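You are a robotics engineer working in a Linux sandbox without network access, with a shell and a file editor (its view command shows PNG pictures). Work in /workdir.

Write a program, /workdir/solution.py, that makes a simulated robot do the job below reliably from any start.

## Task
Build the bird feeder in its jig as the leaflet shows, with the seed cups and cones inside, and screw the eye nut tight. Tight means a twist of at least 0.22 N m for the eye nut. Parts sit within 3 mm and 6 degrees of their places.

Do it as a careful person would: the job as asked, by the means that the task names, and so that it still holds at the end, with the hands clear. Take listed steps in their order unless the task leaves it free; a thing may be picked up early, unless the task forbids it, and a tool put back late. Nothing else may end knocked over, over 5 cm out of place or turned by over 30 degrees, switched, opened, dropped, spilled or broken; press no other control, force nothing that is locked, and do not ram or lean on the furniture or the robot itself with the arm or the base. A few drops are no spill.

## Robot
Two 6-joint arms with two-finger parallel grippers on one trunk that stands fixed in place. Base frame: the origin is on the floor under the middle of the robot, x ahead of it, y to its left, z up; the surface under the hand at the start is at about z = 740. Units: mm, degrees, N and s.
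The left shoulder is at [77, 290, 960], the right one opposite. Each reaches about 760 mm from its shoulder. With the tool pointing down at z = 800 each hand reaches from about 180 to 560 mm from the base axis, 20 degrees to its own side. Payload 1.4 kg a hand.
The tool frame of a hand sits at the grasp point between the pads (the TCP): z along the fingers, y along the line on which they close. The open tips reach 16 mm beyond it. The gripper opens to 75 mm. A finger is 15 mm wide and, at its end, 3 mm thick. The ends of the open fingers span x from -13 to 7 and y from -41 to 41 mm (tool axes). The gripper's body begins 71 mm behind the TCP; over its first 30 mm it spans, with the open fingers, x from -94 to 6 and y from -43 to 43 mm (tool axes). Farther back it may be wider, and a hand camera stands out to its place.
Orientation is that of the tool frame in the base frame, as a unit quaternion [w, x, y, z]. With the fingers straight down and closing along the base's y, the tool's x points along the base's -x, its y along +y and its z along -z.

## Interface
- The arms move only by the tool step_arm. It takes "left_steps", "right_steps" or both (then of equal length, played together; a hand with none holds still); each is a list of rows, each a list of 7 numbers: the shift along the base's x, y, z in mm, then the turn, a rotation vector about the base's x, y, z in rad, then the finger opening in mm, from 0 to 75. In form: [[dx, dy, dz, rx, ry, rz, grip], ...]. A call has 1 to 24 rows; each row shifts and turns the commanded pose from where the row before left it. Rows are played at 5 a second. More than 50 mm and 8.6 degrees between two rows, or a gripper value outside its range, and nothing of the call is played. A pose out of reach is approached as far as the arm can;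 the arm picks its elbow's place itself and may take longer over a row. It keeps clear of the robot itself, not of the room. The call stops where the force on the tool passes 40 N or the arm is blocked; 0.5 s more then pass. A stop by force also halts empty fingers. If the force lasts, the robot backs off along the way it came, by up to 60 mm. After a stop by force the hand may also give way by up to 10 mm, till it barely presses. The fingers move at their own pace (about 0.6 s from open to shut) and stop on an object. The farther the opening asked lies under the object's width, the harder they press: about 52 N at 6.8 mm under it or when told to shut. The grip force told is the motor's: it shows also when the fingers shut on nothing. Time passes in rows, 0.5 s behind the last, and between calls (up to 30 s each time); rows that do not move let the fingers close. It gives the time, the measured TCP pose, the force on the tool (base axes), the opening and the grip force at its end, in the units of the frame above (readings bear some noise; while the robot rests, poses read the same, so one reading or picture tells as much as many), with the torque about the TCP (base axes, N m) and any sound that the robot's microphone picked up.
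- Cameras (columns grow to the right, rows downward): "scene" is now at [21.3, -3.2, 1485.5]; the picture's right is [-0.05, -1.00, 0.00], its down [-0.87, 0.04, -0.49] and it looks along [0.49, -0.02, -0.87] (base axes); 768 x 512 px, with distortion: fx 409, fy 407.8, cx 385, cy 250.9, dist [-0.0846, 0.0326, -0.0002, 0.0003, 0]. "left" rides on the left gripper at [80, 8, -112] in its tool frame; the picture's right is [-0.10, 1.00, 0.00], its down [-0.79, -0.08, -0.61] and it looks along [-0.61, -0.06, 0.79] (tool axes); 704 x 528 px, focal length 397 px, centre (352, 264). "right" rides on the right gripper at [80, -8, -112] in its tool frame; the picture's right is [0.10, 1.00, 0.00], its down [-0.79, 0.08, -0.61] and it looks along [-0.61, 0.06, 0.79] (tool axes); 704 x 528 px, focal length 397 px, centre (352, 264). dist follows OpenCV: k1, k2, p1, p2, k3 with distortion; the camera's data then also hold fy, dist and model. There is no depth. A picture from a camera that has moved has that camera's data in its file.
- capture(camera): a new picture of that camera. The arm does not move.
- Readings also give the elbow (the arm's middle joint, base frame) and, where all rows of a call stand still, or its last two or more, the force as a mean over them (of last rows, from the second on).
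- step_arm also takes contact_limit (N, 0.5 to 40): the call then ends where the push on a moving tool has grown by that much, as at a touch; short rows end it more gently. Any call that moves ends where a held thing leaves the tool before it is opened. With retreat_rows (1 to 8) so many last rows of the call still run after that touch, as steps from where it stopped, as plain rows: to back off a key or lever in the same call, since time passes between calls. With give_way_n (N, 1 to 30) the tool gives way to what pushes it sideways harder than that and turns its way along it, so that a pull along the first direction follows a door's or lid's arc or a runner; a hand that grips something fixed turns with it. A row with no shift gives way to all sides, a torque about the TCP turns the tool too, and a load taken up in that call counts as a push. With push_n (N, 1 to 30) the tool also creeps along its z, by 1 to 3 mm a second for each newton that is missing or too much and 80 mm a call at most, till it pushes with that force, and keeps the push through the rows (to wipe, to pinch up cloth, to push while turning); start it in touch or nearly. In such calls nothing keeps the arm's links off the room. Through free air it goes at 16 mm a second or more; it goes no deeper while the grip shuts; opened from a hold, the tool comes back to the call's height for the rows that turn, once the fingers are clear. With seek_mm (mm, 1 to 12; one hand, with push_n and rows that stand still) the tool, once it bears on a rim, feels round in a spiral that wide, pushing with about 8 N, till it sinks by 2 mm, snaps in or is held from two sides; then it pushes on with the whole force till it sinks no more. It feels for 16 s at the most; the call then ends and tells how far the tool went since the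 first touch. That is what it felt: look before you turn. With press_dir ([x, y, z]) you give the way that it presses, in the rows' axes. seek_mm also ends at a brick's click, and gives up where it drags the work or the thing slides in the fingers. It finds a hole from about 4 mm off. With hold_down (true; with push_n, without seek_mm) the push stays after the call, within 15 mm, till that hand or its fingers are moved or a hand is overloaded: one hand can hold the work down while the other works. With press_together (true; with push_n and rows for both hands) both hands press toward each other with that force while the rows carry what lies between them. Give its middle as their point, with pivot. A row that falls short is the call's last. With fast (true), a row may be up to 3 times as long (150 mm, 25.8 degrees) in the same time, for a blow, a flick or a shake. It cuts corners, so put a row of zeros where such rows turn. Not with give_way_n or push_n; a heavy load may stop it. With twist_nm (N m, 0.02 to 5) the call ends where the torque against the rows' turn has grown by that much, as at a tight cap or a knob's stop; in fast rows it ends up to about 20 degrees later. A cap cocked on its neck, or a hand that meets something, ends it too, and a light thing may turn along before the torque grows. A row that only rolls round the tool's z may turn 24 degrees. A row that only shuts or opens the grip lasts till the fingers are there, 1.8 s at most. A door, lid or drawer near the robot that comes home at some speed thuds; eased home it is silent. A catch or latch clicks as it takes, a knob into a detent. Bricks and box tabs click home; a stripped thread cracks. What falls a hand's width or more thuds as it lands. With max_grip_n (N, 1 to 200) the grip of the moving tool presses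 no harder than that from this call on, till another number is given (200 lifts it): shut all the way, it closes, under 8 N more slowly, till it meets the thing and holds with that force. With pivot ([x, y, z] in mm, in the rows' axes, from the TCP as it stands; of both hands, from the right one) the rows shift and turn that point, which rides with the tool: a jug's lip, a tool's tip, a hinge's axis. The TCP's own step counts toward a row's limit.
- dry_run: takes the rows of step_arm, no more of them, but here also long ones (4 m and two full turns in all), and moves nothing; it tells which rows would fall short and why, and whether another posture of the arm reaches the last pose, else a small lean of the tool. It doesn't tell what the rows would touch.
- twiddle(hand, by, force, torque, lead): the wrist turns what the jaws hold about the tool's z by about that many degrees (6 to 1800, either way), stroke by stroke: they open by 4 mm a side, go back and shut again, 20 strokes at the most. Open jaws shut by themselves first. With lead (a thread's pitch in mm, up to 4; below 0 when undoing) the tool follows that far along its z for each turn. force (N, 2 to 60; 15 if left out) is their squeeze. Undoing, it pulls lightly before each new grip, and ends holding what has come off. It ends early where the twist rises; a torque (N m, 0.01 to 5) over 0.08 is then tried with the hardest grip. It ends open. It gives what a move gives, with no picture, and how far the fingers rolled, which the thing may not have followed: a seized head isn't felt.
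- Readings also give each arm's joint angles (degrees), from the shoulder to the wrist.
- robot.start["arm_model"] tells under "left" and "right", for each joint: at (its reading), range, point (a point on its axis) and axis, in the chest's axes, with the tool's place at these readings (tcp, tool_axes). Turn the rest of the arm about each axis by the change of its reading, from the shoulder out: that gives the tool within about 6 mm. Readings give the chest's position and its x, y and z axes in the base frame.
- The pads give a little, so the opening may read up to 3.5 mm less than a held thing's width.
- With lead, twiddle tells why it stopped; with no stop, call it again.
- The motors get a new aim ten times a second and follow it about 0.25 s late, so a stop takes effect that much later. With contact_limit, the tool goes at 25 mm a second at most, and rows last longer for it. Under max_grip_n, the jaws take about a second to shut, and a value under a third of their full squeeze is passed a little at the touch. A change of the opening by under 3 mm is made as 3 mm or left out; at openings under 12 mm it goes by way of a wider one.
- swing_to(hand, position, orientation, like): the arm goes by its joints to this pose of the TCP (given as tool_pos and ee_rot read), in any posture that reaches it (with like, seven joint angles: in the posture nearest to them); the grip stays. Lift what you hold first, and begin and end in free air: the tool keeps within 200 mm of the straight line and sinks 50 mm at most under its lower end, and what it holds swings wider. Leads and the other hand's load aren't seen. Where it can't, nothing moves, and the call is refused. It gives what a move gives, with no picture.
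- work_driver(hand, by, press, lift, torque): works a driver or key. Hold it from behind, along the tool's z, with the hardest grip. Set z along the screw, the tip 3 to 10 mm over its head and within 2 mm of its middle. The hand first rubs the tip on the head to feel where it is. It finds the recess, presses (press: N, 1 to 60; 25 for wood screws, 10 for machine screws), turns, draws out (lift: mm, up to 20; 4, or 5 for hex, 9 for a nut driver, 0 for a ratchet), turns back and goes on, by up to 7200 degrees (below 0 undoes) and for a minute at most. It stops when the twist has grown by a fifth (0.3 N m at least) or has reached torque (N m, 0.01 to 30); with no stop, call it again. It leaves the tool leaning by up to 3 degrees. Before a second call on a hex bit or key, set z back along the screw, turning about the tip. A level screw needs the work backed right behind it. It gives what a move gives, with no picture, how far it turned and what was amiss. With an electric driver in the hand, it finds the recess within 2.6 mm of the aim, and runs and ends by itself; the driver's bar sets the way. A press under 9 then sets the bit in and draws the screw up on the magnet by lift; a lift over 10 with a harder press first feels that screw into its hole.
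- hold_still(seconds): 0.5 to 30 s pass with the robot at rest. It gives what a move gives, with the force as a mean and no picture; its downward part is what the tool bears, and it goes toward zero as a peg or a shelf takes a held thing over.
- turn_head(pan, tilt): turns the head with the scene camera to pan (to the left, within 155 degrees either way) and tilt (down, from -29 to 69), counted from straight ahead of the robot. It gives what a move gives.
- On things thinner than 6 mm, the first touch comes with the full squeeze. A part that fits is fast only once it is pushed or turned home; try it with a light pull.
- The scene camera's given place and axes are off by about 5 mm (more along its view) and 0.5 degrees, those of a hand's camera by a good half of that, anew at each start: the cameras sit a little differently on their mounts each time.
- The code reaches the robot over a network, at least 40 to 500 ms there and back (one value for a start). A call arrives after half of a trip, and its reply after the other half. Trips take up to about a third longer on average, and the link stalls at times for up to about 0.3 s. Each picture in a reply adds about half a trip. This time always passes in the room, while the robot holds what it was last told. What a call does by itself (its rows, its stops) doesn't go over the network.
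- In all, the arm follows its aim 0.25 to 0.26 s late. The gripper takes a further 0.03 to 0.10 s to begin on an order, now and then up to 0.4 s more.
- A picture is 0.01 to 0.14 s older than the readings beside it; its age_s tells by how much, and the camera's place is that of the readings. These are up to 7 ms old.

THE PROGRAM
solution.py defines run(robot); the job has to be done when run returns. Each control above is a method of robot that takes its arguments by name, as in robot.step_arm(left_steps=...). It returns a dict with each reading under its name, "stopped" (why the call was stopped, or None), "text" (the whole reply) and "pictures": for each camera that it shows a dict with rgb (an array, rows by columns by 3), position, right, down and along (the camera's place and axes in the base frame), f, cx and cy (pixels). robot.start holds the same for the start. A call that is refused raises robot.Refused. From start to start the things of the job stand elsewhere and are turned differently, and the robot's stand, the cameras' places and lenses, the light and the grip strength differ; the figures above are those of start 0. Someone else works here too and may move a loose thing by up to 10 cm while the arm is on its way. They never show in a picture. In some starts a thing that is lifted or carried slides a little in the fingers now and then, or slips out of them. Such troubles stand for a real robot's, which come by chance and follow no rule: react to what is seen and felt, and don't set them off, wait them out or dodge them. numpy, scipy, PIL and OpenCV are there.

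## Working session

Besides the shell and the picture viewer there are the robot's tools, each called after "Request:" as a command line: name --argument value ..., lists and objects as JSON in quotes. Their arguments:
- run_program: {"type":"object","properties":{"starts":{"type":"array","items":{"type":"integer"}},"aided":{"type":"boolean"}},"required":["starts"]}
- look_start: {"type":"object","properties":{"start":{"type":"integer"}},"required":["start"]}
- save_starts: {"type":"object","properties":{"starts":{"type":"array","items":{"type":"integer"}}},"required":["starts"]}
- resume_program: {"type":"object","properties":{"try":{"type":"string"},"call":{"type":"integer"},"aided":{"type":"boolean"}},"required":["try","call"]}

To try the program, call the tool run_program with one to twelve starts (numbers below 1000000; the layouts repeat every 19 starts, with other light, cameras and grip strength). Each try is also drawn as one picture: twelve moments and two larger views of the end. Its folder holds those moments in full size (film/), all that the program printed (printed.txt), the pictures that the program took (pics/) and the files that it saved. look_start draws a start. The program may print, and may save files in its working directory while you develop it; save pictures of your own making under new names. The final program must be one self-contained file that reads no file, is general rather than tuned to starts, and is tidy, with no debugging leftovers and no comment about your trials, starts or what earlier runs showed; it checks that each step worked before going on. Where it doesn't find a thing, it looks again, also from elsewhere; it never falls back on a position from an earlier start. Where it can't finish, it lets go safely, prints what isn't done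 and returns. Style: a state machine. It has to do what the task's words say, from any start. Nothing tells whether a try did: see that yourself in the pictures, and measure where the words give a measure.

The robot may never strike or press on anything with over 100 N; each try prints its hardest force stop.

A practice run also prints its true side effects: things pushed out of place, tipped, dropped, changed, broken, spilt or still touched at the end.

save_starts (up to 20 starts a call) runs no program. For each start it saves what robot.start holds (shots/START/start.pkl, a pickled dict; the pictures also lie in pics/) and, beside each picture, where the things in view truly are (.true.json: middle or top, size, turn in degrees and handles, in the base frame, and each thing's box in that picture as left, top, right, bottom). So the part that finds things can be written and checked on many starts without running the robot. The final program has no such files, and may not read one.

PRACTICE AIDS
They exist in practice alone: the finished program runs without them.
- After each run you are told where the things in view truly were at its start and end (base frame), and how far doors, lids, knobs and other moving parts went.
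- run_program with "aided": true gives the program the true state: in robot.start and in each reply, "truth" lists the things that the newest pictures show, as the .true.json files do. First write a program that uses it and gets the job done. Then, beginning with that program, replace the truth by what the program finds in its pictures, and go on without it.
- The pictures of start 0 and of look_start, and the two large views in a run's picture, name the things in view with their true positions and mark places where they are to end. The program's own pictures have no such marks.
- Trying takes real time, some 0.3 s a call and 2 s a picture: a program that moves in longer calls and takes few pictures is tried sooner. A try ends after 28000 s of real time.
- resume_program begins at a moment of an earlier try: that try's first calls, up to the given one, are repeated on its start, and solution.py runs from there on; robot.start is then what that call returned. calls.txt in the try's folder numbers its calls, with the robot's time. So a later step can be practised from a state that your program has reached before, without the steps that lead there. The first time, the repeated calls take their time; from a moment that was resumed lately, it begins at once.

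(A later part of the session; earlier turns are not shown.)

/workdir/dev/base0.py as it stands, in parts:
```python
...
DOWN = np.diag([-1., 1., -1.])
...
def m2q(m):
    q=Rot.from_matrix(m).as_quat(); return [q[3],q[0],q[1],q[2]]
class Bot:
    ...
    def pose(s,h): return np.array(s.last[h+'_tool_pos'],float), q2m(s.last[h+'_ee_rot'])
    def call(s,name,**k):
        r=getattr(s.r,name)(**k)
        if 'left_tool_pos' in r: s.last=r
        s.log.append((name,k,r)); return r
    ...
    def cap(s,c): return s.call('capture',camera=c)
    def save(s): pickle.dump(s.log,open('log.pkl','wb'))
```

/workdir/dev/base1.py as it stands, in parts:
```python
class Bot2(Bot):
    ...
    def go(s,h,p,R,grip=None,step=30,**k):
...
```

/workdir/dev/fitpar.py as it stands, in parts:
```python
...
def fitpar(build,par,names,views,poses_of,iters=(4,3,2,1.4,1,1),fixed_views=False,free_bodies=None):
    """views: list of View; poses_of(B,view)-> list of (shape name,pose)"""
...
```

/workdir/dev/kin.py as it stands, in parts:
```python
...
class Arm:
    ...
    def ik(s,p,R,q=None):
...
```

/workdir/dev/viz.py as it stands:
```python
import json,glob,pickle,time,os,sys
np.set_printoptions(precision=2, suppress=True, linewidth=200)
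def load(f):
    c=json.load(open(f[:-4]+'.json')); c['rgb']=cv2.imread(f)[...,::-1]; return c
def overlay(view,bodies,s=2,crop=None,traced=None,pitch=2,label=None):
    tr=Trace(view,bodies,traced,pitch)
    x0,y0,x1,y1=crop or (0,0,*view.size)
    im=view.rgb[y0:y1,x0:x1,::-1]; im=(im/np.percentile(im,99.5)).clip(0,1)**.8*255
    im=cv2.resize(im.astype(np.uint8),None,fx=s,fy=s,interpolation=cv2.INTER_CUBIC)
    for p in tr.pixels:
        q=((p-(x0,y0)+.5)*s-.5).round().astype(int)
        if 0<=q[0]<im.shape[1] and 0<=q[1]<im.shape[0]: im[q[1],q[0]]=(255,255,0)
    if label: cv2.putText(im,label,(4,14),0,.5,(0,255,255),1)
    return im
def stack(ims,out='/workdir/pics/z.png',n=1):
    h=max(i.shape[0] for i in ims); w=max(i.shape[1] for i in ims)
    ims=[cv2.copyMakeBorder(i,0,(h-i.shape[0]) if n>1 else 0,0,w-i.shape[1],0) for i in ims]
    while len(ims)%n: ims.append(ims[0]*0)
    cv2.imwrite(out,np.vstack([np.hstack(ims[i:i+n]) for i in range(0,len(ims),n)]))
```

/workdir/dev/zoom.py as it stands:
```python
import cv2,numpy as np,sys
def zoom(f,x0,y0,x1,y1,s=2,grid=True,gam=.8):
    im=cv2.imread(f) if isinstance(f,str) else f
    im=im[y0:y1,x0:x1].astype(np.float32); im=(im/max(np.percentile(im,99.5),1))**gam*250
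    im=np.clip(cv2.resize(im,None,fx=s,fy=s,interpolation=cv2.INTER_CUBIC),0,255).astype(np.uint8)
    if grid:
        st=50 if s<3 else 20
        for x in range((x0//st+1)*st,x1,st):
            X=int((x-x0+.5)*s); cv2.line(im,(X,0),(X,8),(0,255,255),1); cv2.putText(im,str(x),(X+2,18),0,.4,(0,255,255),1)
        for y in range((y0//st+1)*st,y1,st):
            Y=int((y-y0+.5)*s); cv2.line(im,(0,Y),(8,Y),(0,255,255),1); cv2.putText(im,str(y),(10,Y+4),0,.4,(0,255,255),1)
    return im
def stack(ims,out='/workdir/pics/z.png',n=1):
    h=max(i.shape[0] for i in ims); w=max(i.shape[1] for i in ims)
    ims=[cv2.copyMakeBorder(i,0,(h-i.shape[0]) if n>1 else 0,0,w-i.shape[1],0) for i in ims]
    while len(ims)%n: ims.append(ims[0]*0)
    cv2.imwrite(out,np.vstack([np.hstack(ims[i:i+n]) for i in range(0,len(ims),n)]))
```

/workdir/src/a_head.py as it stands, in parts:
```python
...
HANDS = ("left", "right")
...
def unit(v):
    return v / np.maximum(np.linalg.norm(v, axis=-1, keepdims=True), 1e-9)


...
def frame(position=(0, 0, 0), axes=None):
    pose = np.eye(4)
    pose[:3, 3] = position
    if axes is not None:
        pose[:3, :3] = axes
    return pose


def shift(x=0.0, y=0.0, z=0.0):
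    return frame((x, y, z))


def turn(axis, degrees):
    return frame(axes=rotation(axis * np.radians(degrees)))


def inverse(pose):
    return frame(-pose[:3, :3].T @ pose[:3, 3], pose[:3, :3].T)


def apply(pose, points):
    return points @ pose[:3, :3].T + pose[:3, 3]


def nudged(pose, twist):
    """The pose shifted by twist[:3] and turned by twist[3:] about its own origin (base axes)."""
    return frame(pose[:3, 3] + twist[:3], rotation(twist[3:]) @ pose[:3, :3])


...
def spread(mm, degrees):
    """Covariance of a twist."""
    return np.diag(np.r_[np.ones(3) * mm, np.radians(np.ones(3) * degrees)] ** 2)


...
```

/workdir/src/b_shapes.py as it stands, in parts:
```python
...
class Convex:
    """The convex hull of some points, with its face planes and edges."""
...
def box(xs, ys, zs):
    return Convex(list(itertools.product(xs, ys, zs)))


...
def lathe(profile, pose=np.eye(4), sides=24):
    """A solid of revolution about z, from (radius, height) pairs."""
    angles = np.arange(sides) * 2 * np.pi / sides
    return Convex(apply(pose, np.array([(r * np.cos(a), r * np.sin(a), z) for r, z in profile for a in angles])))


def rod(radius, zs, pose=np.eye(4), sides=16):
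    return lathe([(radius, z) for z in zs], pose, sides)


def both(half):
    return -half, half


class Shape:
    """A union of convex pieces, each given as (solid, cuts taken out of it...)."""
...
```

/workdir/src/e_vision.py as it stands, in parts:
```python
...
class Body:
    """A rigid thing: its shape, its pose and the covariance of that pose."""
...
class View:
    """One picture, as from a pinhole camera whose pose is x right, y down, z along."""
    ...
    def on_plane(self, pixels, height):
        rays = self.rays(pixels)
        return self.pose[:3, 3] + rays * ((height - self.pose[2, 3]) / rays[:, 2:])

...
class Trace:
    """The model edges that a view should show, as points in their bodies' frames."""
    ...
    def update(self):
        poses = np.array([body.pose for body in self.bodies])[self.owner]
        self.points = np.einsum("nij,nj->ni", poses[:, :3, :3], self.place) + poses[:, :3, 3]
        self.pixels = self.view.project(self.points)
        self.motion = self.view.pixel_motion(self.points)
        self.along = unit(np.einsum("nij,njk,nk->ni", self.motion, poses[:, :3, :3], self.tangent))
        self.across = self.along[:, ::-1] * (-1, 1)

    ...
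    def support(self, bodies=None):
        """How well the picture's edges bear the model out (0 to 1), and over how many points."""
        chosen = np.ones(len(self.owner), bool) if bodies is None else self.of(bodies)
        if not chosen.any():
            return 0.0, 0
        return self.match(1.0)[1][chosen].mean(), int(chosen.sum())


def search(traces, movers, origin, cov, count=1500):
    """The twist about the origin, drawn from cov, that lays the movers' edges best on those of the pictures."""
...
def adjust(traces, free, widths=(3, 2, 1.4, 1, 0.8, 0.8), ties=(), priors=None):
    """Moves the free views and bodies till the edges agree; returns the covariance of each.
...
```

View /workdir/pics/z.png

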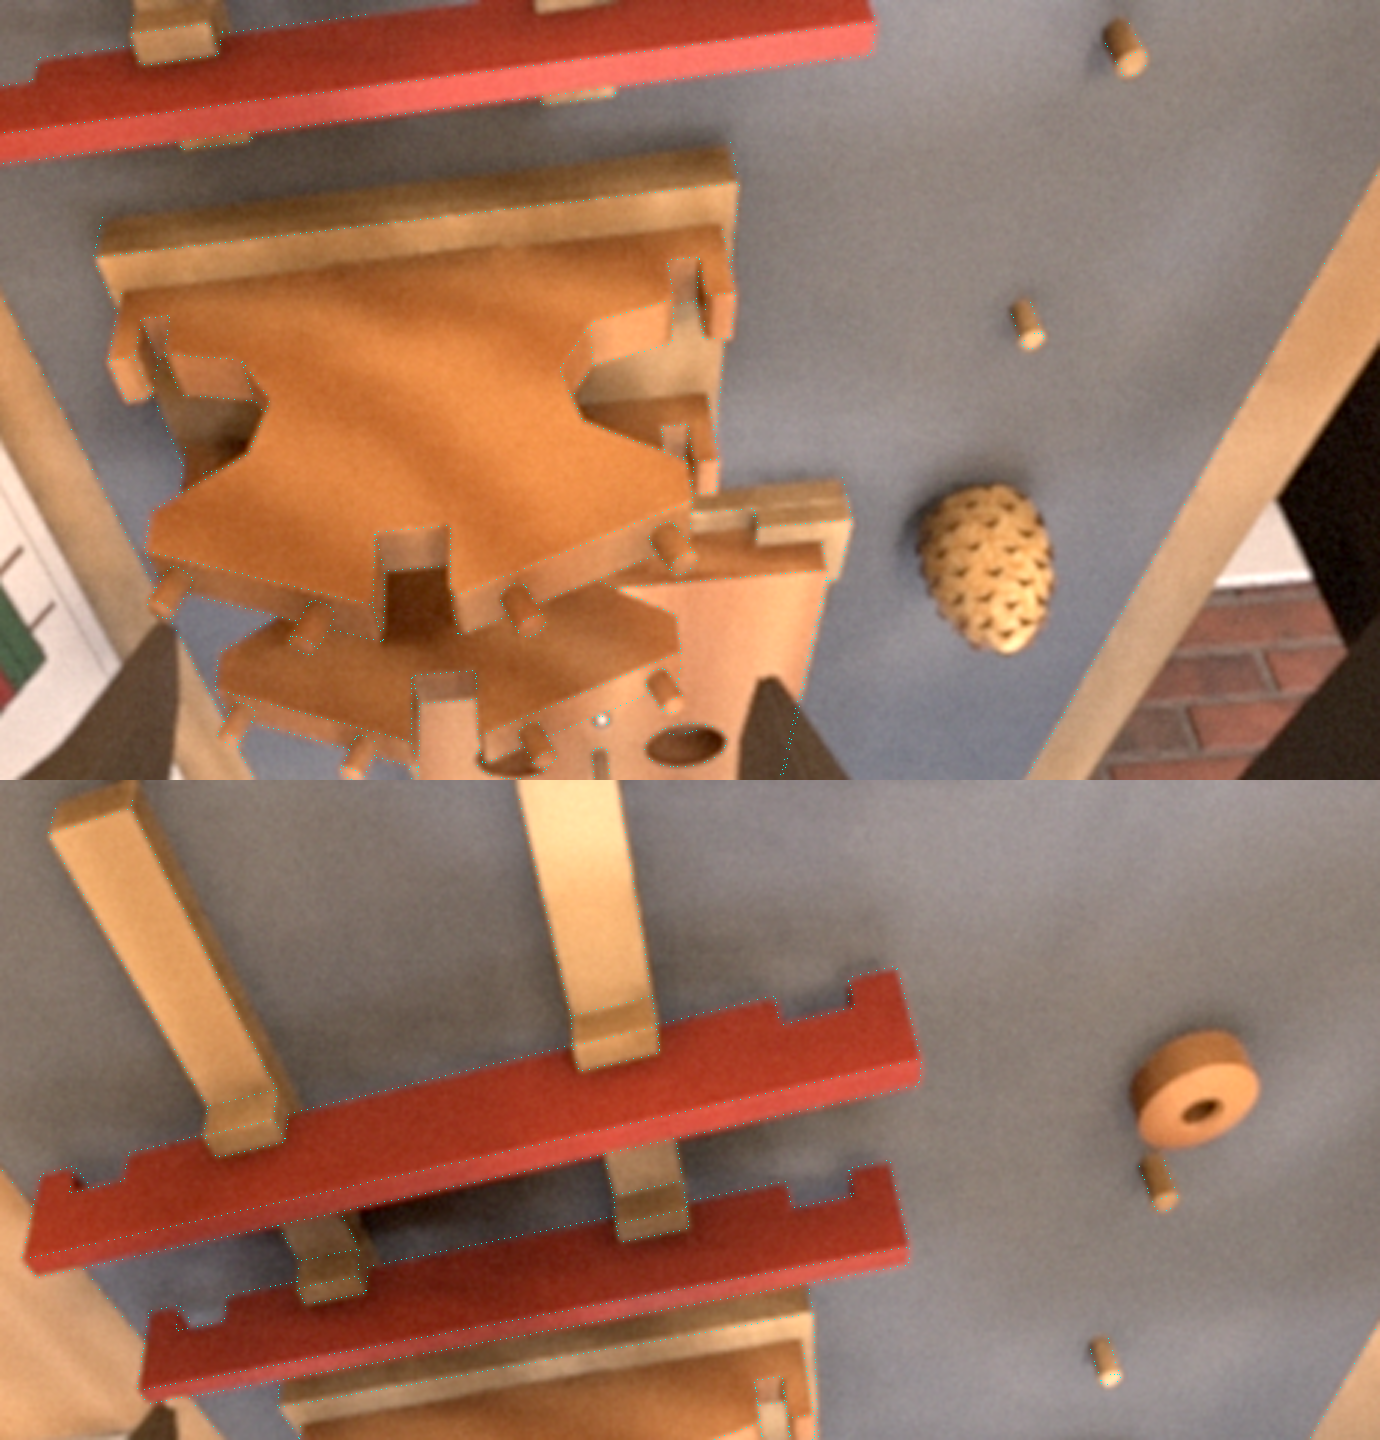

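```bash
cd /workdir
cat dev/base0.py dev/kin.py dev/base1.py > solution.py; cat >> solution.py <<'EOF'
def run(robot):
    b=Bot2(robot); h='left'
    b.call('turn_head',pan=0,tilt=35)
    eye=np.array([35,0,1500.]); al=np.array([np.cos(.61),0,-np.sin(.61)]); dn=np.array([-np.sin(.61),0,-np.cos(.61)]); rt=np.array([0,-1.,0])
    def sw(p,R,g):
        q,e=b.arm[h].ik(np.array(p),R,b.q(h)); print(q,e)
        try:
            r=b.call('swing_to',hand=h,position=list(p),orientation=m2q(R)); b.cmd[h]=(np.array(p),R); print(r['text'][-400:]); b.go(h,p,R,g); b.go(h,p,R,g); b.cap('scene'); b.cap(h)
        except robot.Refused as e: print(e)
    for x,z,g in((dn,rt,75),(dn,rt,0),(-al,rt,75),(-al,rt,30),(-al,rt,0),(al,rt,75),(al,rt,10)):
        R=np.array([x,np.cross(z,x),z]).T
        sw(eye+al*330-R@[-20,0,-90],R,g)
    b.call('turn_head',pan=0,tilt=58)
    sw([300,300,1000],DOWN,75)
    b.save()
EOF
```

```text
(no output)
```

Request:
run_program --starts '[3]'

```text
start 3: the program ran to its end; ended at 27 s after 30 calls; force stops 0; side effects: none; picture: runs/006_start3/film.png
truly, at the start (base frame, mm): feeder gable middle [485.0, -175.0, 811.0], turned 0.0 degrees; feeder gable middle [485.0, -225.0, 811.0], turned 0.0 degrees; side rail middle [485.0, -280.0, 771.0], turned 0.0 degrees; side rail middle [485.0, -330.0, 771.0], turned 0.0 degrees; ridge beam middle [465.0, -425.0, 760.0], turned 162.0 degrees; roof slat middle [485.0, 117.0, 759.0], turned 0.0 degrees; roof slat middle [485.0, 177.0, 759.0], turned 0.0 degrees; roof slat middle [485.0, 237.0, 759.0], turned 0.0 degrees; roof slat middle [485.0, 297.0, 759.0], turned 0.0 degrees; ridge board middle [518.0, 428.0, 753.0], turned 89.0 degrees; perch middle [317.0, 117.0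, 761.0], turned -90.0 degrees; perch middle [317.0, 159.0, 761.0], turned -90.0 degrees; perch middle [317.0, 201.0, 761.0], turned -90.0 degrees; perch middle [317.0, 243.0, 761.0], turned -90.0 degrees; seed cup middle [444.0, 458.0, 760.0], turned 61.0 degrees; seeded cone middle [354.0, -159.0, 775.0], turned 61.0 degrees
truly, at the end (base frame, mm): feeder gable middle [485.0, -175.0, 811.0], turned 0.0 degrees; feeder gable middle [485.0, -225.0, 811.0], turned 0.0 degrees; side rail middle [485.0, -280.0, 771.0], turned 0.0 degrees; side rail middle [485.0, -330.0, 771.0], turned 0.0 degrees; ridge beam middle [465.0, -425.0, 760.0], turned 162.0 degrees; roof slat middle [485.0, 117.0, 759.0], turned 0.0 degrees; roof slat middle [485.0, 177.0, 759.0], turned 0.0 degrees; roof slat middle [485.0, 237.0, 759.0], turned 0.0 degrees; roof slat middle [485.0, 297.0, 759.0], turned 0.0 degrees; ridge board middle [518.0, 428.0, 753.0], turned 89.0 degrees; perch middle [317.0, 117.0, 761.0], turned -90.0 degrees; perch middle [317.0, 159.0, 761.0], turned -90.0 degrees; perch middle [317.0, 201.0, 761.0], turned -90.0 degrees; perch middle [317.0, 243.0, 761.0], turned -90.0 degrees; seed cup middle [444.0, 458.0, 760.0], turned 61.0 degrees; seeded cone middle [354.0, -159.0, 775.0], turned 61.0 degrees
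   1294.56] err [ 1.37 -0.3  -2.76] dq [ 0.06 -0.02  0.17  0.54  0.57 -0.48] F [-0.5, 0.0, 0.0] None 
[ 40.1    2.55  84.3    3.18  40.1  118.  ] 24.759305334851245
it found no way there; nothing moved
[ 40.1    2.55  84.3    3.18  40.1  118.  ] 24.759305334851245
it found no way there; nothing moved
[ 40.1    2.55  84.3    3.18  40.1  118.  ] 24.759305334851245
it found no way there; nothing moved
[ 44.72  -1.63  81.86   9.76  44.72 -55.05] 0.002206296732288806
-468.7, 977.9]
right_ee_rot: [-0.005, 0.005, 1.0, -0.002]
right_wrist_force: [0.2, -0.6, 0.7]
right_moment: [-0.06, 0.0, 0.02]
right_grip_width: 75.0
right_grasp_force: 0.0
right_joint angles: [-35.3, 4.3, 0.0, 100.7, 75.4, 90.5, -34.7]
right_elbow: [92.0, -323.0, 1223.0]
chest position: [-0.0, 0.0, 960.1]
chest axes: [[1.0, 0.0, 0.0], [0.0, 1.0, 0.0], [0.0, 0.0, 1.0]]
head pan, tilt: [-0.1, 35.0]
left [ 321.88  -90.   1299.5 ] err [-0.68 -0.7  -3.3 ] dq [-0.08  0.31 -0.34  0.88 -0.61  0.36] F [1.0, -0.3, 1.0] None 
left [ 321.88  -90.   1299.5 ] err [-0.68 -0.7  -3.3 ] dq [-0.08  0.31 -0.33  0.86 -0.61  0.36] F [1.4, -0.1, 0.8] None 
[ 44.72  -1.63  81.85   9.77  44.72 -55.05] 0.04065287166296138
68.7, 977.9]
right_ee_rot: [-0.005, 0.005, 1.0, -0.002]
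right_wrist_force: [-0.4, -0.5, -0.8]
right_moment: [0.01, 0.0, -0.02]
right_grip_width: 75.0
right_grasp_force: 0.0
right_joint angles: [-35.3, 4.3, 0.0, 100.7, 75.4, 90.5, -34.7]
right_elbow: [92.0, -323.0, 1223.0]
chest position: [-0.0, 0.0, 960.1]
chest axes: [[1.0, 0.0, 0.0], [0.0, 1.0, 0.0], [0.0, 0.0, 1.0]]
head pan, tilt: [-0.1, 35.0]
left [ 321.88  -90.   1299.5 ] err [-0.78 -1.   -4.1 ] dq [ 0.05  0.18  0.04  0.58 -0.3   0.37] F [-1.0, -0.2, -1.2] None 
left [ 321.88  -90.   1299.5 ] err [-0.58 -0.7  -4.  ] dq [-0.01  0.17  0.02  0.6  -0.36  0.38] F [1.1, -0.6, 0.7] None 
[ 0.    2.68 97.32 79.99 90.    0.01] 0.013975157100272176
977.9]
right_ee_rot: [-0.005, 0.005, 1.0, -0.002]
right_wrist_force: [-0.5, 0.9, 0.0]
right_moment: [0.04, 0.02, -0.01]
right_grip_width: 75.0
right_grasp_force: 0.0
right_joint angles: [-35.3, 4.3, 0.0, 100.7, 75.4, 90.5, -34.7]
right_elbow: [92.0, -323.0, 1223.0]
chest position: [-0.0, 0.1, 960.1]
chest axes: [[1.0, 0.0001, 0.0], [-0.0001, 1.0, 0.0], [0.0, 0.0, 1.0]]
head pan, tilt: [-0.1, 58.0]
left [ 300  300 1000] err [ 1.1 -1.1  0. ] dq [ 0.09  0.14 -0.16 -0.09 -0.34 -0.37] F [-1.6, 0.0, -1.3] None 
left [ 300  300 1000] err [ 1.1 -1.1  0. ] dq [ 0.09  0.14 -0.16 -0.09 -0.34 -0.36] F [-0.2, -0.1, -0.6] None
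```

```bash
cd /workdir; ls runs/006_start3/pics/*.png; python3 - <<'EOF'
import sys,glob; sys.path.insert(0,'/workdir/dev')
from zoom import *
fs=sorted(glob.glob('runs/006_start3/pics/*scene.png'))[1:]
stack([zoom(f,180,110,560,420,2,gam=.5) for f in fs[:4]],n=2)
EOF
```

```text
runs/006_start3/pics/000_left.png
runs/006_start3/pics/000_right.png
runs/006_start3/pics/000_scene.png
runs/006_start3/pics/006_scene.png
runs/006_start3/pics/007_left.png
runs/006_start3/pics/011_scene.png
runs/006_start3/pics/012_left.png
runs/006_start3/pics/020_scene.png
runs/006_start3/pics/021_left.png
runs/006_start3/pics/025_scene.png
runs/006_start3/pics/026_left.png
runs/006_start3/pics/032_scene.png
runs/006_start3/pics/033_left.png
```

View /workdir/pics/z.png

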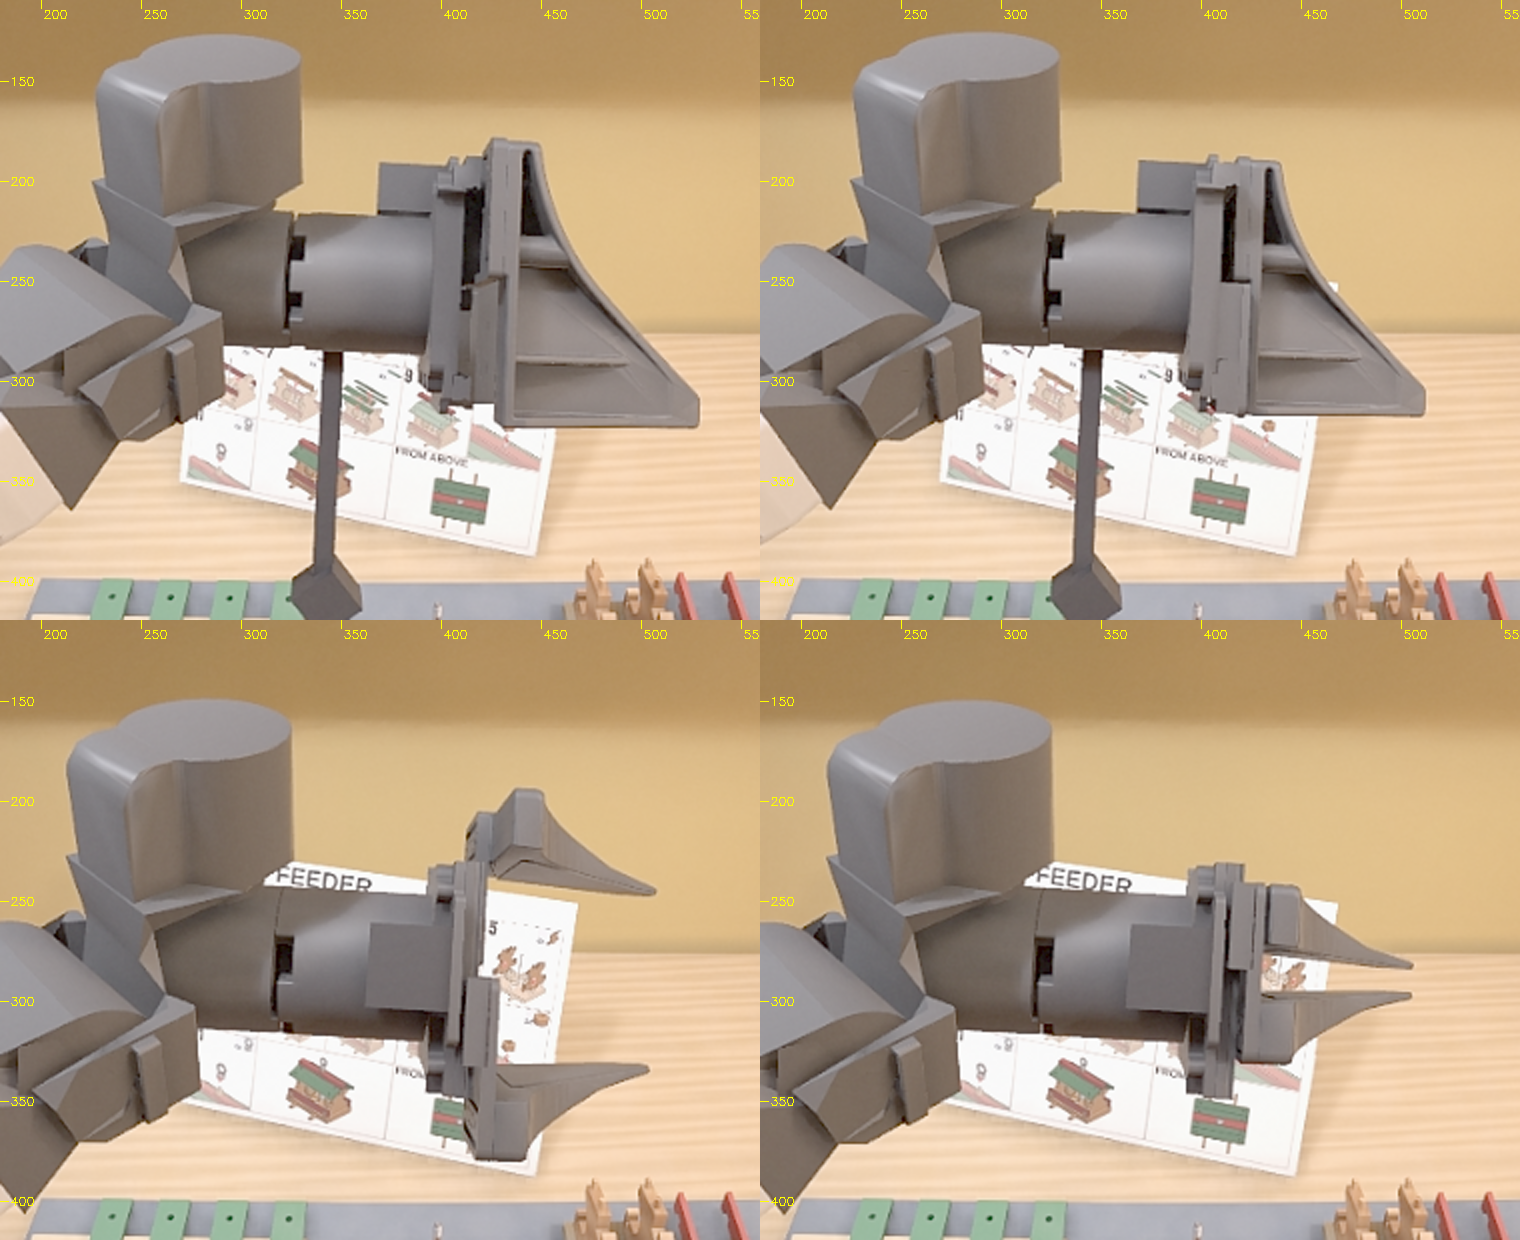

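```bash
cd /workdir; cat > dev/t4.py <<'EOF'
exec(open('/workdir/dev/fitpar.py').read())
L=pickle.load(open('runs/006_start3/log.pkl','rb')); out=[]
for n,k,r in L:
    if n=='step_arm': last=r
    if n=='capture' and k['camera']=='scene': out.append((r['pictures']['scene'],last))
    if n=='capture' and k['camera']=='left':
        q=last['left_ee_rot']; T=frame(last['left_tool_pos'],Rotation.from_quat([*q[1:],q[0]]).as_matrix()); v=View(r['pictures']['left']); print(inverse(T)@v.pose)
sys.path.insert(0,'dev'); import cam
def bp(i,pts,ax,val,off):
    c,r=out[i]; q=r['left_ee_rot']; T=frame(r['left_tool_pos'],Rotation.from_quat([*q[1:],q[0]]).as_matrix())
    px=(np.array(pts,float)-off)/2+[180,110]-.5; d=cam.ray(c,px)@T[:3,:3]; o=apply(inverse(T),np.array(c['position']))
    P=o+d*((val-o[ax])/d[:,ax])[:,None]; print(r['left_grip_width'],o); print(P.round(0).tolist())
bp(1,[(1425,415),(1425,390),(1410,375),(1320,272),(1290,215),(1280,163),(1250,163),(1250,413),(1195,413),(1195,165),(1138,160),(1138,212),(1195,350),(1050,345),(1050,212),(1083,350),(1103,350),(1087,566),(1052,592),(1122,603),(1060,185),(1060,55),(857,100),(857,210)],1,0,(760,0))
bp(2,[(656,891),(656,1069),(640,884),(600,868),(565,842),(543,815),(543,790),(515,790),(480,812),(490,878),(500,1065),(525,1160),(475,1160),(428,868),(428,1092),(483,862),(368,925),(368,1008),(280,892),(280,1030)],0,0,(0,620))
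bp(3,[(1412,965),(1412,996),(1380,953),(1340,935),(1300,900),(1300,885),(1270,885),(1265,950),(1265,993),(1295,1062),(1295,1050),(1335,1020),(1380,1004)],0,0,(760,620))
EOF
python3 dev/t4.py
```

```text
[[  -0.1    -0.79   -0.61   80.1 ]
 [   1.     -0.08   -0.06    7.78]
 [   0.     -0.61    0.79 -111.68]
 [   0.      0.      0.      1.  ]]
[[  -0.1    -0.79   -0.61   80.08]
 [   1.     -0.08   -0.06    7.84]
 [   0.     -0.61    0.79 -112.  ]
 [   0.      0.      0.      1.  ]]
[[  -0.1    -0.79   -0.61   80.22]
 [   1.     -0.08   -0.06    7.66]
 [  -0.     -0.61    0.79 -112.13]
 [   0.      0.      0.      1.  ]]
[[  -0.1    -0.79   -0.61   80.15]
 [   1.     -0.08   -0.06    7.64]
 [   0.     -0.61    0.79 -112.13]
 [   0.      0.      0.      1.  ]]
[[  -0.1    -0.79   -0.61   80.05]
 [   1.     -0.08   -0.06    8.39]
 [  -0.     -0.61    0.79 -111.51]
 [   0.      0.      0.      1.  ]]
0.0 [ -44.88 -335.54  -94.2 ]
[[6.0, 0.0, 9.0], [-3.0, 0.0, 9.0], [-9.0, 0.0, 3.0], [-49.0, 0.0, -32.0], [-71.0, 0.0, -44.0], [-91.0, 0.0, -48.0], [-91.0, 0.0, -59.0], [5.0, 0.0, -59.0], [5.0, 0.0, -81.0], [-90.0, 0.0, -81.0], [-92.0, 0.0, -103.0], [-72.0, 0.0, -103.0], [-19.0, 0.0, -81.0], [-21.0, 0.0, -136.0], [-72.0, 0.0, -136.0], [-19.0, 0.0, -124.0], [-19.0, 0.0, -116.0], [65.0, 0.0, -122.0], [75.0, 0.0, -136.0], [79.0, 0.0, -109.0], [-83.0, 0.0, -133.0], [-133.0, 0.0, -133.0], [-116.0, 0.0, -212.0], [-73.0, 0.0, -211.0]]
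74.8 [-355.78   19.56  -90.26]
[[0.0, 32.0, 10.0], [0.0, -41.0, 11.0], [0.0, 35.0, 3.0], [0.0, 41.0, -13.0], [0.0, 51.0, -28.0], [0.0, 62.0, -37.0], [0.0, 73.0, -37.0], [0.0, 72.0, -49.0], [0.0, 63.0, -63.0], [0.0, 36.0, -58.0], [0.0, -40.0, -53.0], [0.0, -79.0, -43.0], [0.0, -79.0, -63.0], [0.0, 40.0, -84.0], [0.0, -52.0, -83.0], [0.0, 43.0, -61.0], [0.0, 16.0, -108.0], [0.0, -18.0, -107.0], [0.0, 29.0, -144.0], [0.0, -27.0, -143.0]]
9.9 [-356.05   20.42  -91.03]
[[0.0, 2.0, 9.0], [0.0, -11.0, 9.0], [0.0, 7.0, -5.0], [0.0, 14.0, -21.0], [0.0, 28.0, -38.0], [0.0, 34.0, -38.0], [0.0, 34.0, -50.0], [0.0, 7.0, -52.0], [0.0, -10.0, -52.0], [0.0, -38.0, -39.0], [0.0, -33.0, -39.0], [0.0, -21.0, -23.0], [0.0, -14.0, -5.0]]
```

```bash
cd /workdir; cat >> dev/model.py <<'EOF'
FP=dict(zt=12,xt0=-3,xt1=6.5,t0=2.5,za=-3,xa0=-18,xa1=6.5,ta=5,zb=-20,xb0=-38,xb1=6.2,tb=12,zc=-36,xc0=-58,xc1=6,tc=24,td=30,zd=-50,gap=0,ia=0,ib=0,ic=0)
def buildf(p):
    g=type('P',(),p); S={}
    st=[(g.zt,g.xt0,g.xt1,0,g.t0),(g.za,g.xa0,g.xa1,g.ia,g.ta),(g.zb,g.xb0,g.xb1,g.ib,g.tb),(g.zc,g.xc0,g.xc1,g.ic,g.tc)]
    for s in(-1,1):
        S[s]=Shape(*[Convex([(x,s*(y+g.gap),z) for z,x0,x1,i,t in st[k:k+2] for x in(x0,x1) for y in(i,t)]) for k in range(3)],
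          box((-91,g.xc1),(s*(g.ic+g.gap),s*g.td),(g.zd,g.zc)),spacing=1)
    return S,[]
EOF
cat > dev/t5.py <<'EOF'
exec(open('/workdir/dev/fitpar.py').read())
S,_=buildf(FP)
def tool(r,h):
    q=r[h+'_ee_rot']; return frame(r[h+'_tool_pos'],Rotation.from_quat([*q[1:],q[0]]).as_matrix())
ims=[]
L=pickle.load(open('runs/006_start3/log.pkl','rb')); out=[]
for n,k,r in L:
    if n=='step_arm': last=r
    if n=='capture' and k['camera']=='left': out.append((r['pictures']['left'],last))
for c,r in (out[4],out[3],):
    v=View(c); T=tool(r,'left'); w=r['left_grip_width']; v.rgb=v.rgb**.6
    ims.append(overlay(v,[Body(S[s],T@shift(0,s*w/2)) for s in(-1,1)],2,(0,170,704,480),pitch=1))
stack(ims)
EOF
python3 dev/t5.py
```

```text
(no output)
```

View /workdir/pics/z.png

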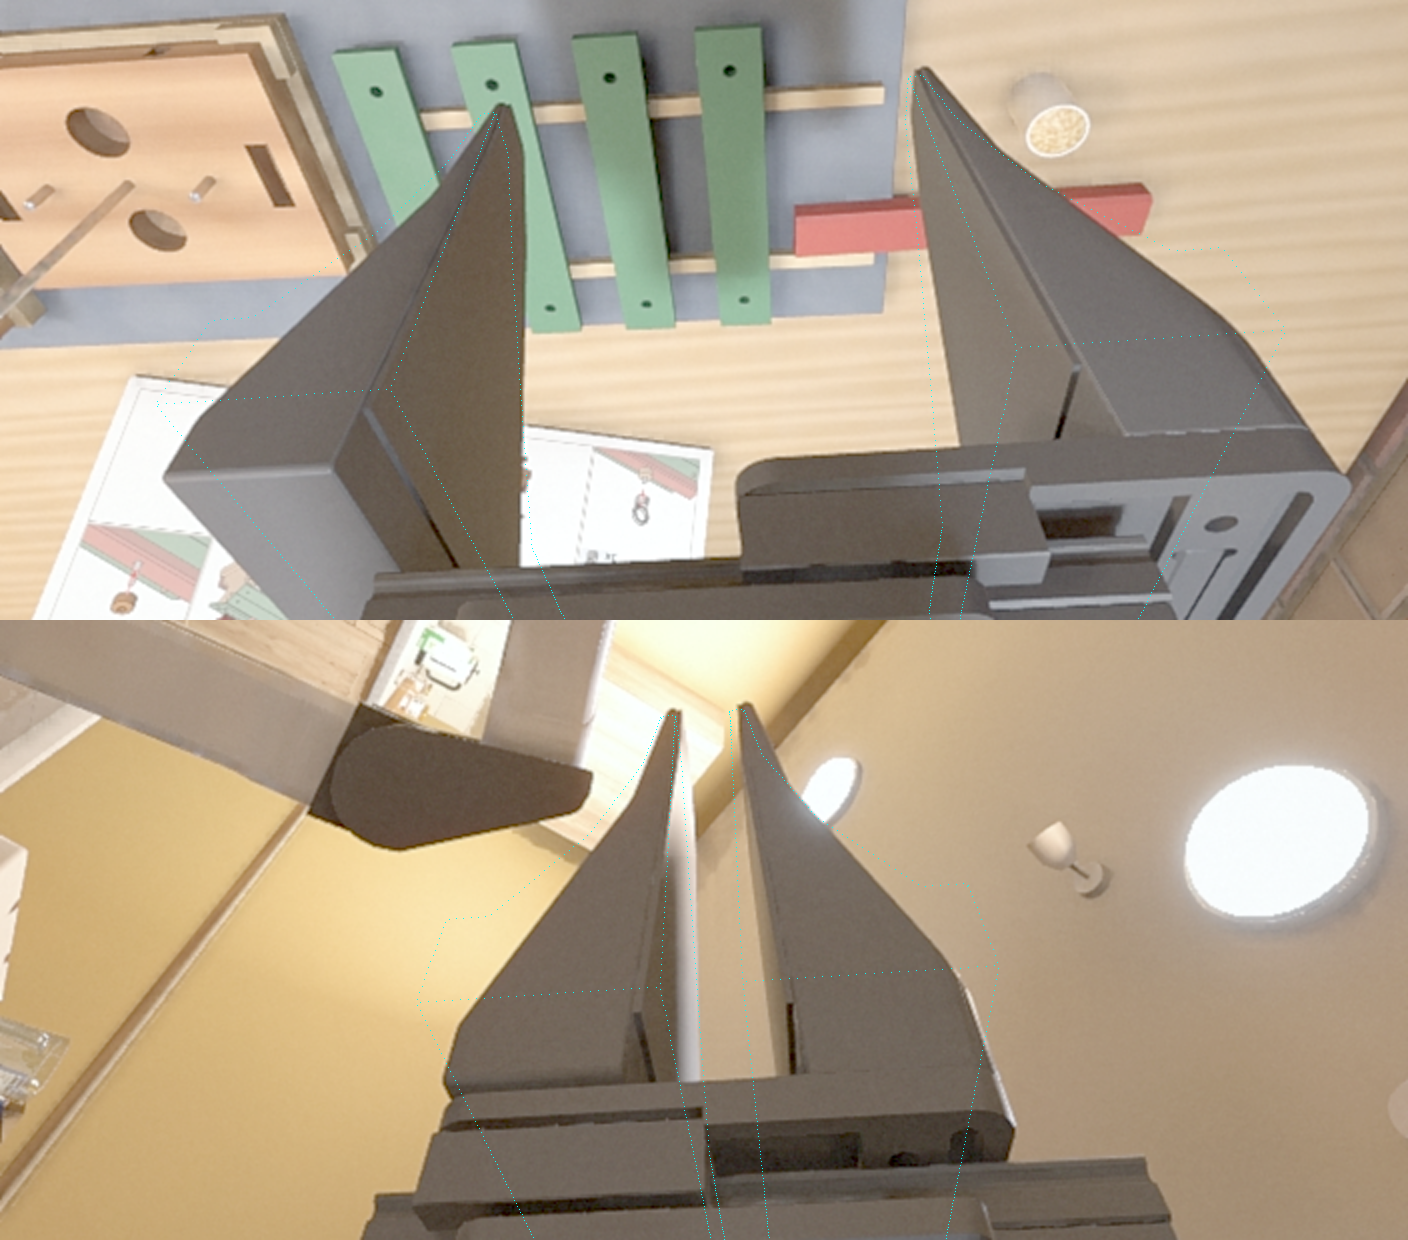

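```bash
cd /workdir; cat > dev/t5.py <<'EOF'
exec(open('/workdir/dev/fitpar.py').read())
def mount(h):
    p=np.array([80,8 if h=='left' else -8,-112.]); al=unit(np.array([0,0,-9.])-p); r=unit(np.cross(al,Z)); r*=np.sign(r[1]); return frame(p,np.array([r,np.cross(al,r),al]).T)
print(mount('left'))
L=pickle.load(open('runs/006_start3/log.pkl','rb')); V=[]
for n,k,r in L:
    if n=='step_arm': last=r
    if n=='capture' and k['camera']=='left':
        v=View(r['pictures']['left']); v.pose=mount('left'); v.w=last['left_grip_width']; V.append(v)
FP.update(ia=1.2,ib=2.6,ic=4,zc=-42,zd=-52,tc=29,td=32,ta=6,tb=13,xc0=-62,gap=0,dy=0)
blk=Shape(box((-94,6),(-45,45),(-101,-55)))
def pos(B,v): return [(s,shift(0,s*v.w/2+B[0])) for s in(-1,1)]
def bf(p): return buildf(p)[0],[p['dy']]
names=['zt','xt0','xt1','t0','xa1','ta','xb1','tb','xc1','tc','td','ia','ib','ic','dy','xb0','xc0','zd']
p=fitpar(bf,FP,names,V,pos,iters=(6,4,3,2,1.4,1,1),fixed_views=True)
S,B=bf(p); ims=[]
for v in (V[4],V[3]):
    v.rgb=v.rgb**.6; ims.append(overlay(v,[Body(S[s],q) for s,q in pos(B,v)],2,(0,170,704,420),pitch=1))
stack(ims)
for h in HANDS:
  E=[]
  for s in range(19):
    st=pickle.load(open(f'shots/{s}/start.pkl','rb')); v=View(st['pictures'][h]); v.pose=mount(h); v.cov=spread(2,.2); w=st[h+'_grip_width']
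    bodies=[Body(S[k],shift(0,k*w/2)) for k in(-1,1)]; pri={v:v.pose}
    tr=Trace(v,bodies); v.pose=nudged(v.pose,-search([tr],bodies,v.pose[:3,3],v.cov)); tr=Trace(v,bodies); adjust([tr],[v],priors=pri)
    E.append([*(-apply(mount(h)@inverse(v.pose),np.zeros(3))),tr.support()[0]])
  E=np.array(E); print(h,E.T,E.mean(0),E.std(0),sep='\n')
EOF
python3 dev/t5.py
```

```text
[[  -0.1    -0.78   -0.61   80.  ]
 [   1.     -0.08   -0.06    8.  ]
 [   0.     -0.62    0.79 -112.  ]
 [   0.      0.      0.      1.  ]]
6 0.17108379991012065 5.987087910297638
4 0.19690850882690986 1.823184962602414
3 0.21736109747863522 2.444255808279877
2 0.2475199003610678 1.2694317734731997
1.4 0.269572872534508 0.7762796040875168
1 0.2871955251994004 0.46635522454138306
1 0.2949722098715833 0.5374963441872096
zt=15.29, xt0=-7.20(~0.4), xt1=5.07, t0=2.84, xa1=7.11, ta=4.39, xb1=5.18, tb=10.55, xc1=5.31, tc=27.34, td=31.90, ia=-0.45, ib=1.44, ic=4.72, dy=1.26, xb0=-38.36(~0.3), xc0=-65.17(~0.4), zd=-51.56
left
[[-3.6   0.96  0.22  0.08 -5.75 -1.23 -0.02 -3.46 -6.39 -2.87  0.09 -6.23  3.31  2.15 -2.14  0.69  1.22 -0.99 -1.6 ]
 [-3.86  1.28 -0.41 -1.31  0.12 -1.21  2.46 -0.96  2.19  3.23  0.45  1.75  0.56 -0.63  1.81  0.03 -0.4  -3.31 -1.64]
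 [ 3.3  -2.02  3.04  0.5   2.48  1.2   4.47  2.91  6.1   5.69 -1.46  6.64 -4.61  1.45  0.3   4.59  0.42  5.14 -0.55]
 [ 0.42  0.35  0.39  0.41  0.39  0.42  0.39  0.41  0.35  0.41  0.36  0.37  0.37  0.41  0.36  0.43  0.39  0.43  0.38]]
[-1.35  0.01  2.08  0.39]
[2.71 1.82 2.95 0.03]
right
[[ 1.73  1.68  3.33 -1.14 -5.96  3.25 -5.88  3.76  4.95 -1.08  2.37  0.17 -1.27  3.61  1.98 -5.07  7.19 -0.79 -0.69]
 [ 1.08  4.28  0.65  4.05 -0.65 -3.35  1.67 -2.02 -1.05 -0.16 -0.24  0.77 -3.   -1.61  0.36 -0.29  3.09 -1.2  -0.15]
 [-1.75 -0.2  -0.97  1.25  2.57  2.39  5.42  0.01 -1.36  0.01  2.43  1.86  0.63 -0.53  2.13  4.22 -1.62 -1.26  1.15]
 [ 0.38  0.42  0.33  0.4   0.39  0.42  0.37  0.29  0.41  0.34  0.41  0.4   0.38  0.38  0.42  0.44  0.39  0.37  0.41]]
[0.64 0.12 0.86 0.39]
[3.51 2.04 1.96 0.03]
```

View /workdir/pics/z.png

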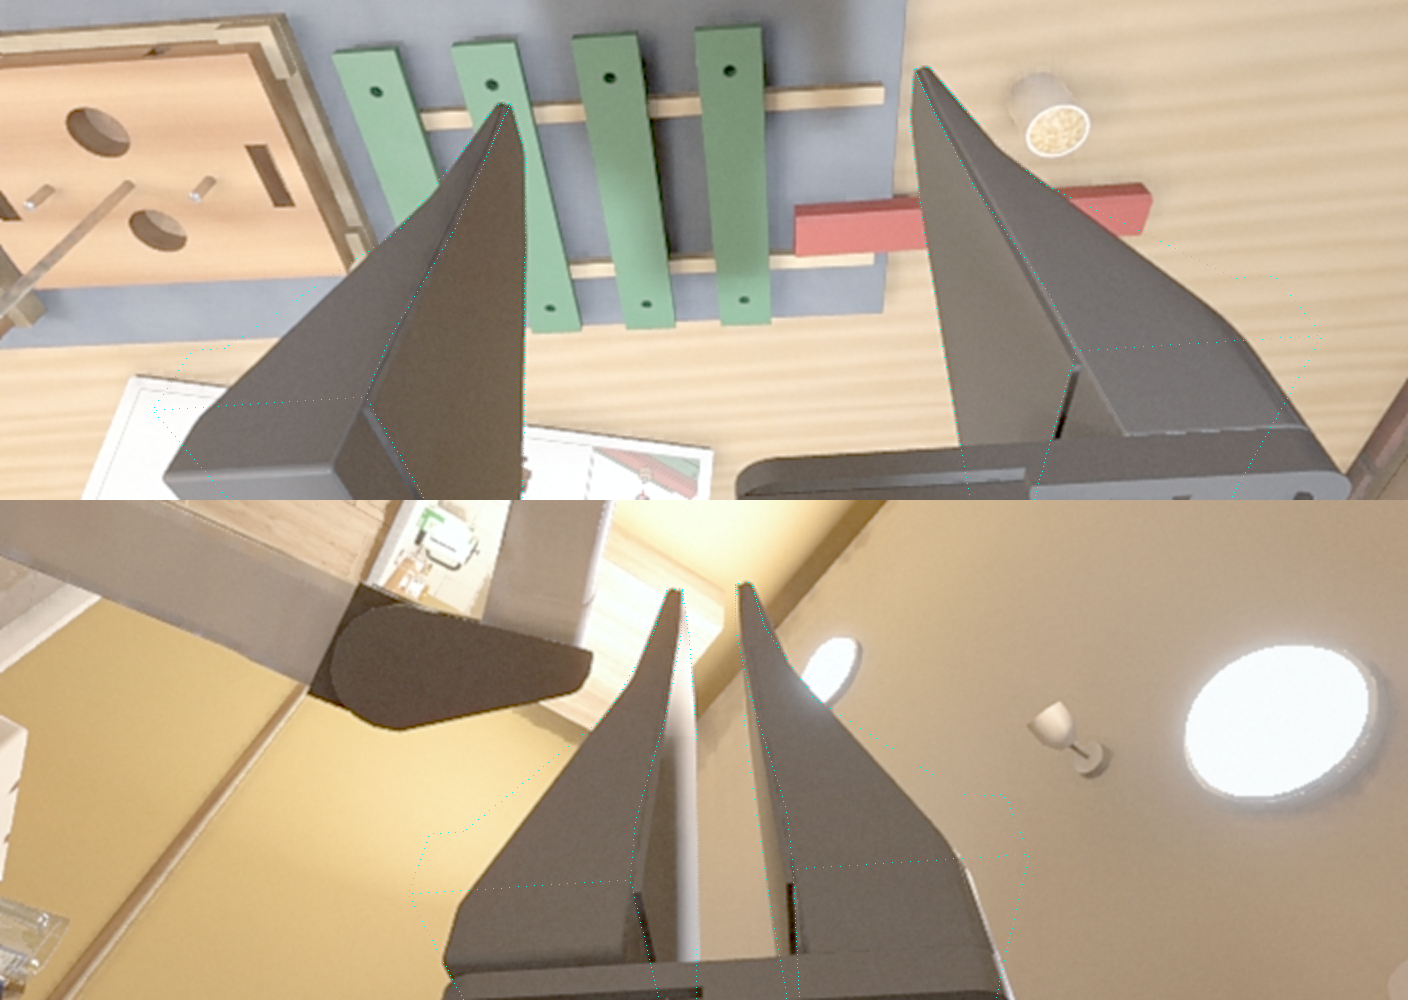

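```bash
cd /workdir; cat > dev/t6.py <<'EOF'
exec(open('/workdir/dev/fitpar.py').read())
par,PO=pickle.load(open('dev/par5.pkl','rb')); V={}
for f,p in PO.items():
    v=View(load(f)); v.pose=p; V[f.split('/')[-1][:3]]=v
print(V['045'].on_plane([[380,117]],758),V['042'].on_plane([[361,118]],764),V['047'].on_plane([[404,125]],775),V['079'].on_plane([[360,38]],787))
Q=dict(br=11,bh=10,bi=3.3,bX=279.5,bY=-266,nr=10,nh=16,nR=12.5,nt=3.4,nz=31,nX=292,nY=-355,nA=90,
 c0=8,c1=14,c2=17,c3=16,c4=12.5,c5=5,cX=286,cY=-105,ch=54,
 bn0=71.2,bn1=85,bnd=5,bq=3.5,mX=415,mY=-430,mA=-28,
 w=15,s0=0,s1=9,tw=11,th=15,vh=6,hq=3.5,rX=332,rY=449,rA=-178)
def bl(p):
    g=type('P',(),p); S={}
    S['bead']=Shape((rod(g.br,(0,g.bh),sides=24),rod(g.bi,(0,g.bh))),spacing=1)
    ring=[[(np.cos(a)*(g.nR+g.nt*np.cos(b)),g.nt*np.sin(b),g.nz+np.sin(a)*(g.nR+g.nt*np.cos(b))) for b in np.arange(16)*np.pi/8] for a in np.arange(17)*np.pi/8]
    S['nut']=Shape(rod(g.nr,(0,g.nh),sides=24),*[Convex(ring[k]+ring[k+1]) for k in range(16)],spacing=1)
    S['cone']=Shape(lathe([(g.c0,0),(g.c1,7),(g.c2,18),(g.c3,30),(g.c4,42),(g.c5,g.ch)]),spacing=1)
    S['beam']=Shape((box(both(94),both(7),both(12)),box(both(g.bq),both(g.bq),both(12)),*[box((s*g.bn0,s*g.bn1),both(7),(-12,g.bnd-12)) for s in both(1)]))
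    S['board']=Shape((Convex([(x,s*y,z) for x in both(100) for s in both(1) for y,z in((g.w,0),(g.w,g.s1),(g.tw,g.th))]),Convex([(x,y,z) for x in both(100) for y,z in((-g.w,0),(g.w,0),(0,g.vh))]),box(both(g.hq),both(g.hq),(0,g.th))))
    return S,[('bead',shift(g.bX,g.bY,748)),('nut',shift(g.nX,g.nY,748)@turn(Z,g.nA)),('cone',shift(g.cX,g.cY,748)),('beam',shift(g.mX,g.mY,760)@turn(Z,g.mA)),('board',shift(g.rX,g.rY,740)@turn(Z,g.rA))]
if len(sys.argv)>1:
    Q.update(eval('dict(%s)'%sys.argv[1]))
    vs=[V[k] for k in('025','027','029','033','035','038','040','042','045','047','055','074','076','079')]
    Q=fitpar(bl,Q,[n for n in Q if n!='s0'],vs,lambda B,v:B,iters=(6,4,3,2,1.4,1,1),fixed_views=True)
S,B=bl(Q); bodies=[Body(S[n],p) for n,p in B]
stack([overlay(V[k],bodies,4,(x,y,x+120,y+120),pitch=1) for k,x,y in(('042',300,70),('045',75,40),('045',320,60),('035',550,20),('047',350,60),('025',500,130),('079',440,60),('074',170,20),('035',410,60))],n=3)
EOF
python3 dev/t6.py
```

```text
[[ 279.96 -282.    758.  ]] [[ 276.27 -380.15  764.  ]] [[ 272.04 -110.06  775.  ]] [[332.35 370.57 787.  ]]
```

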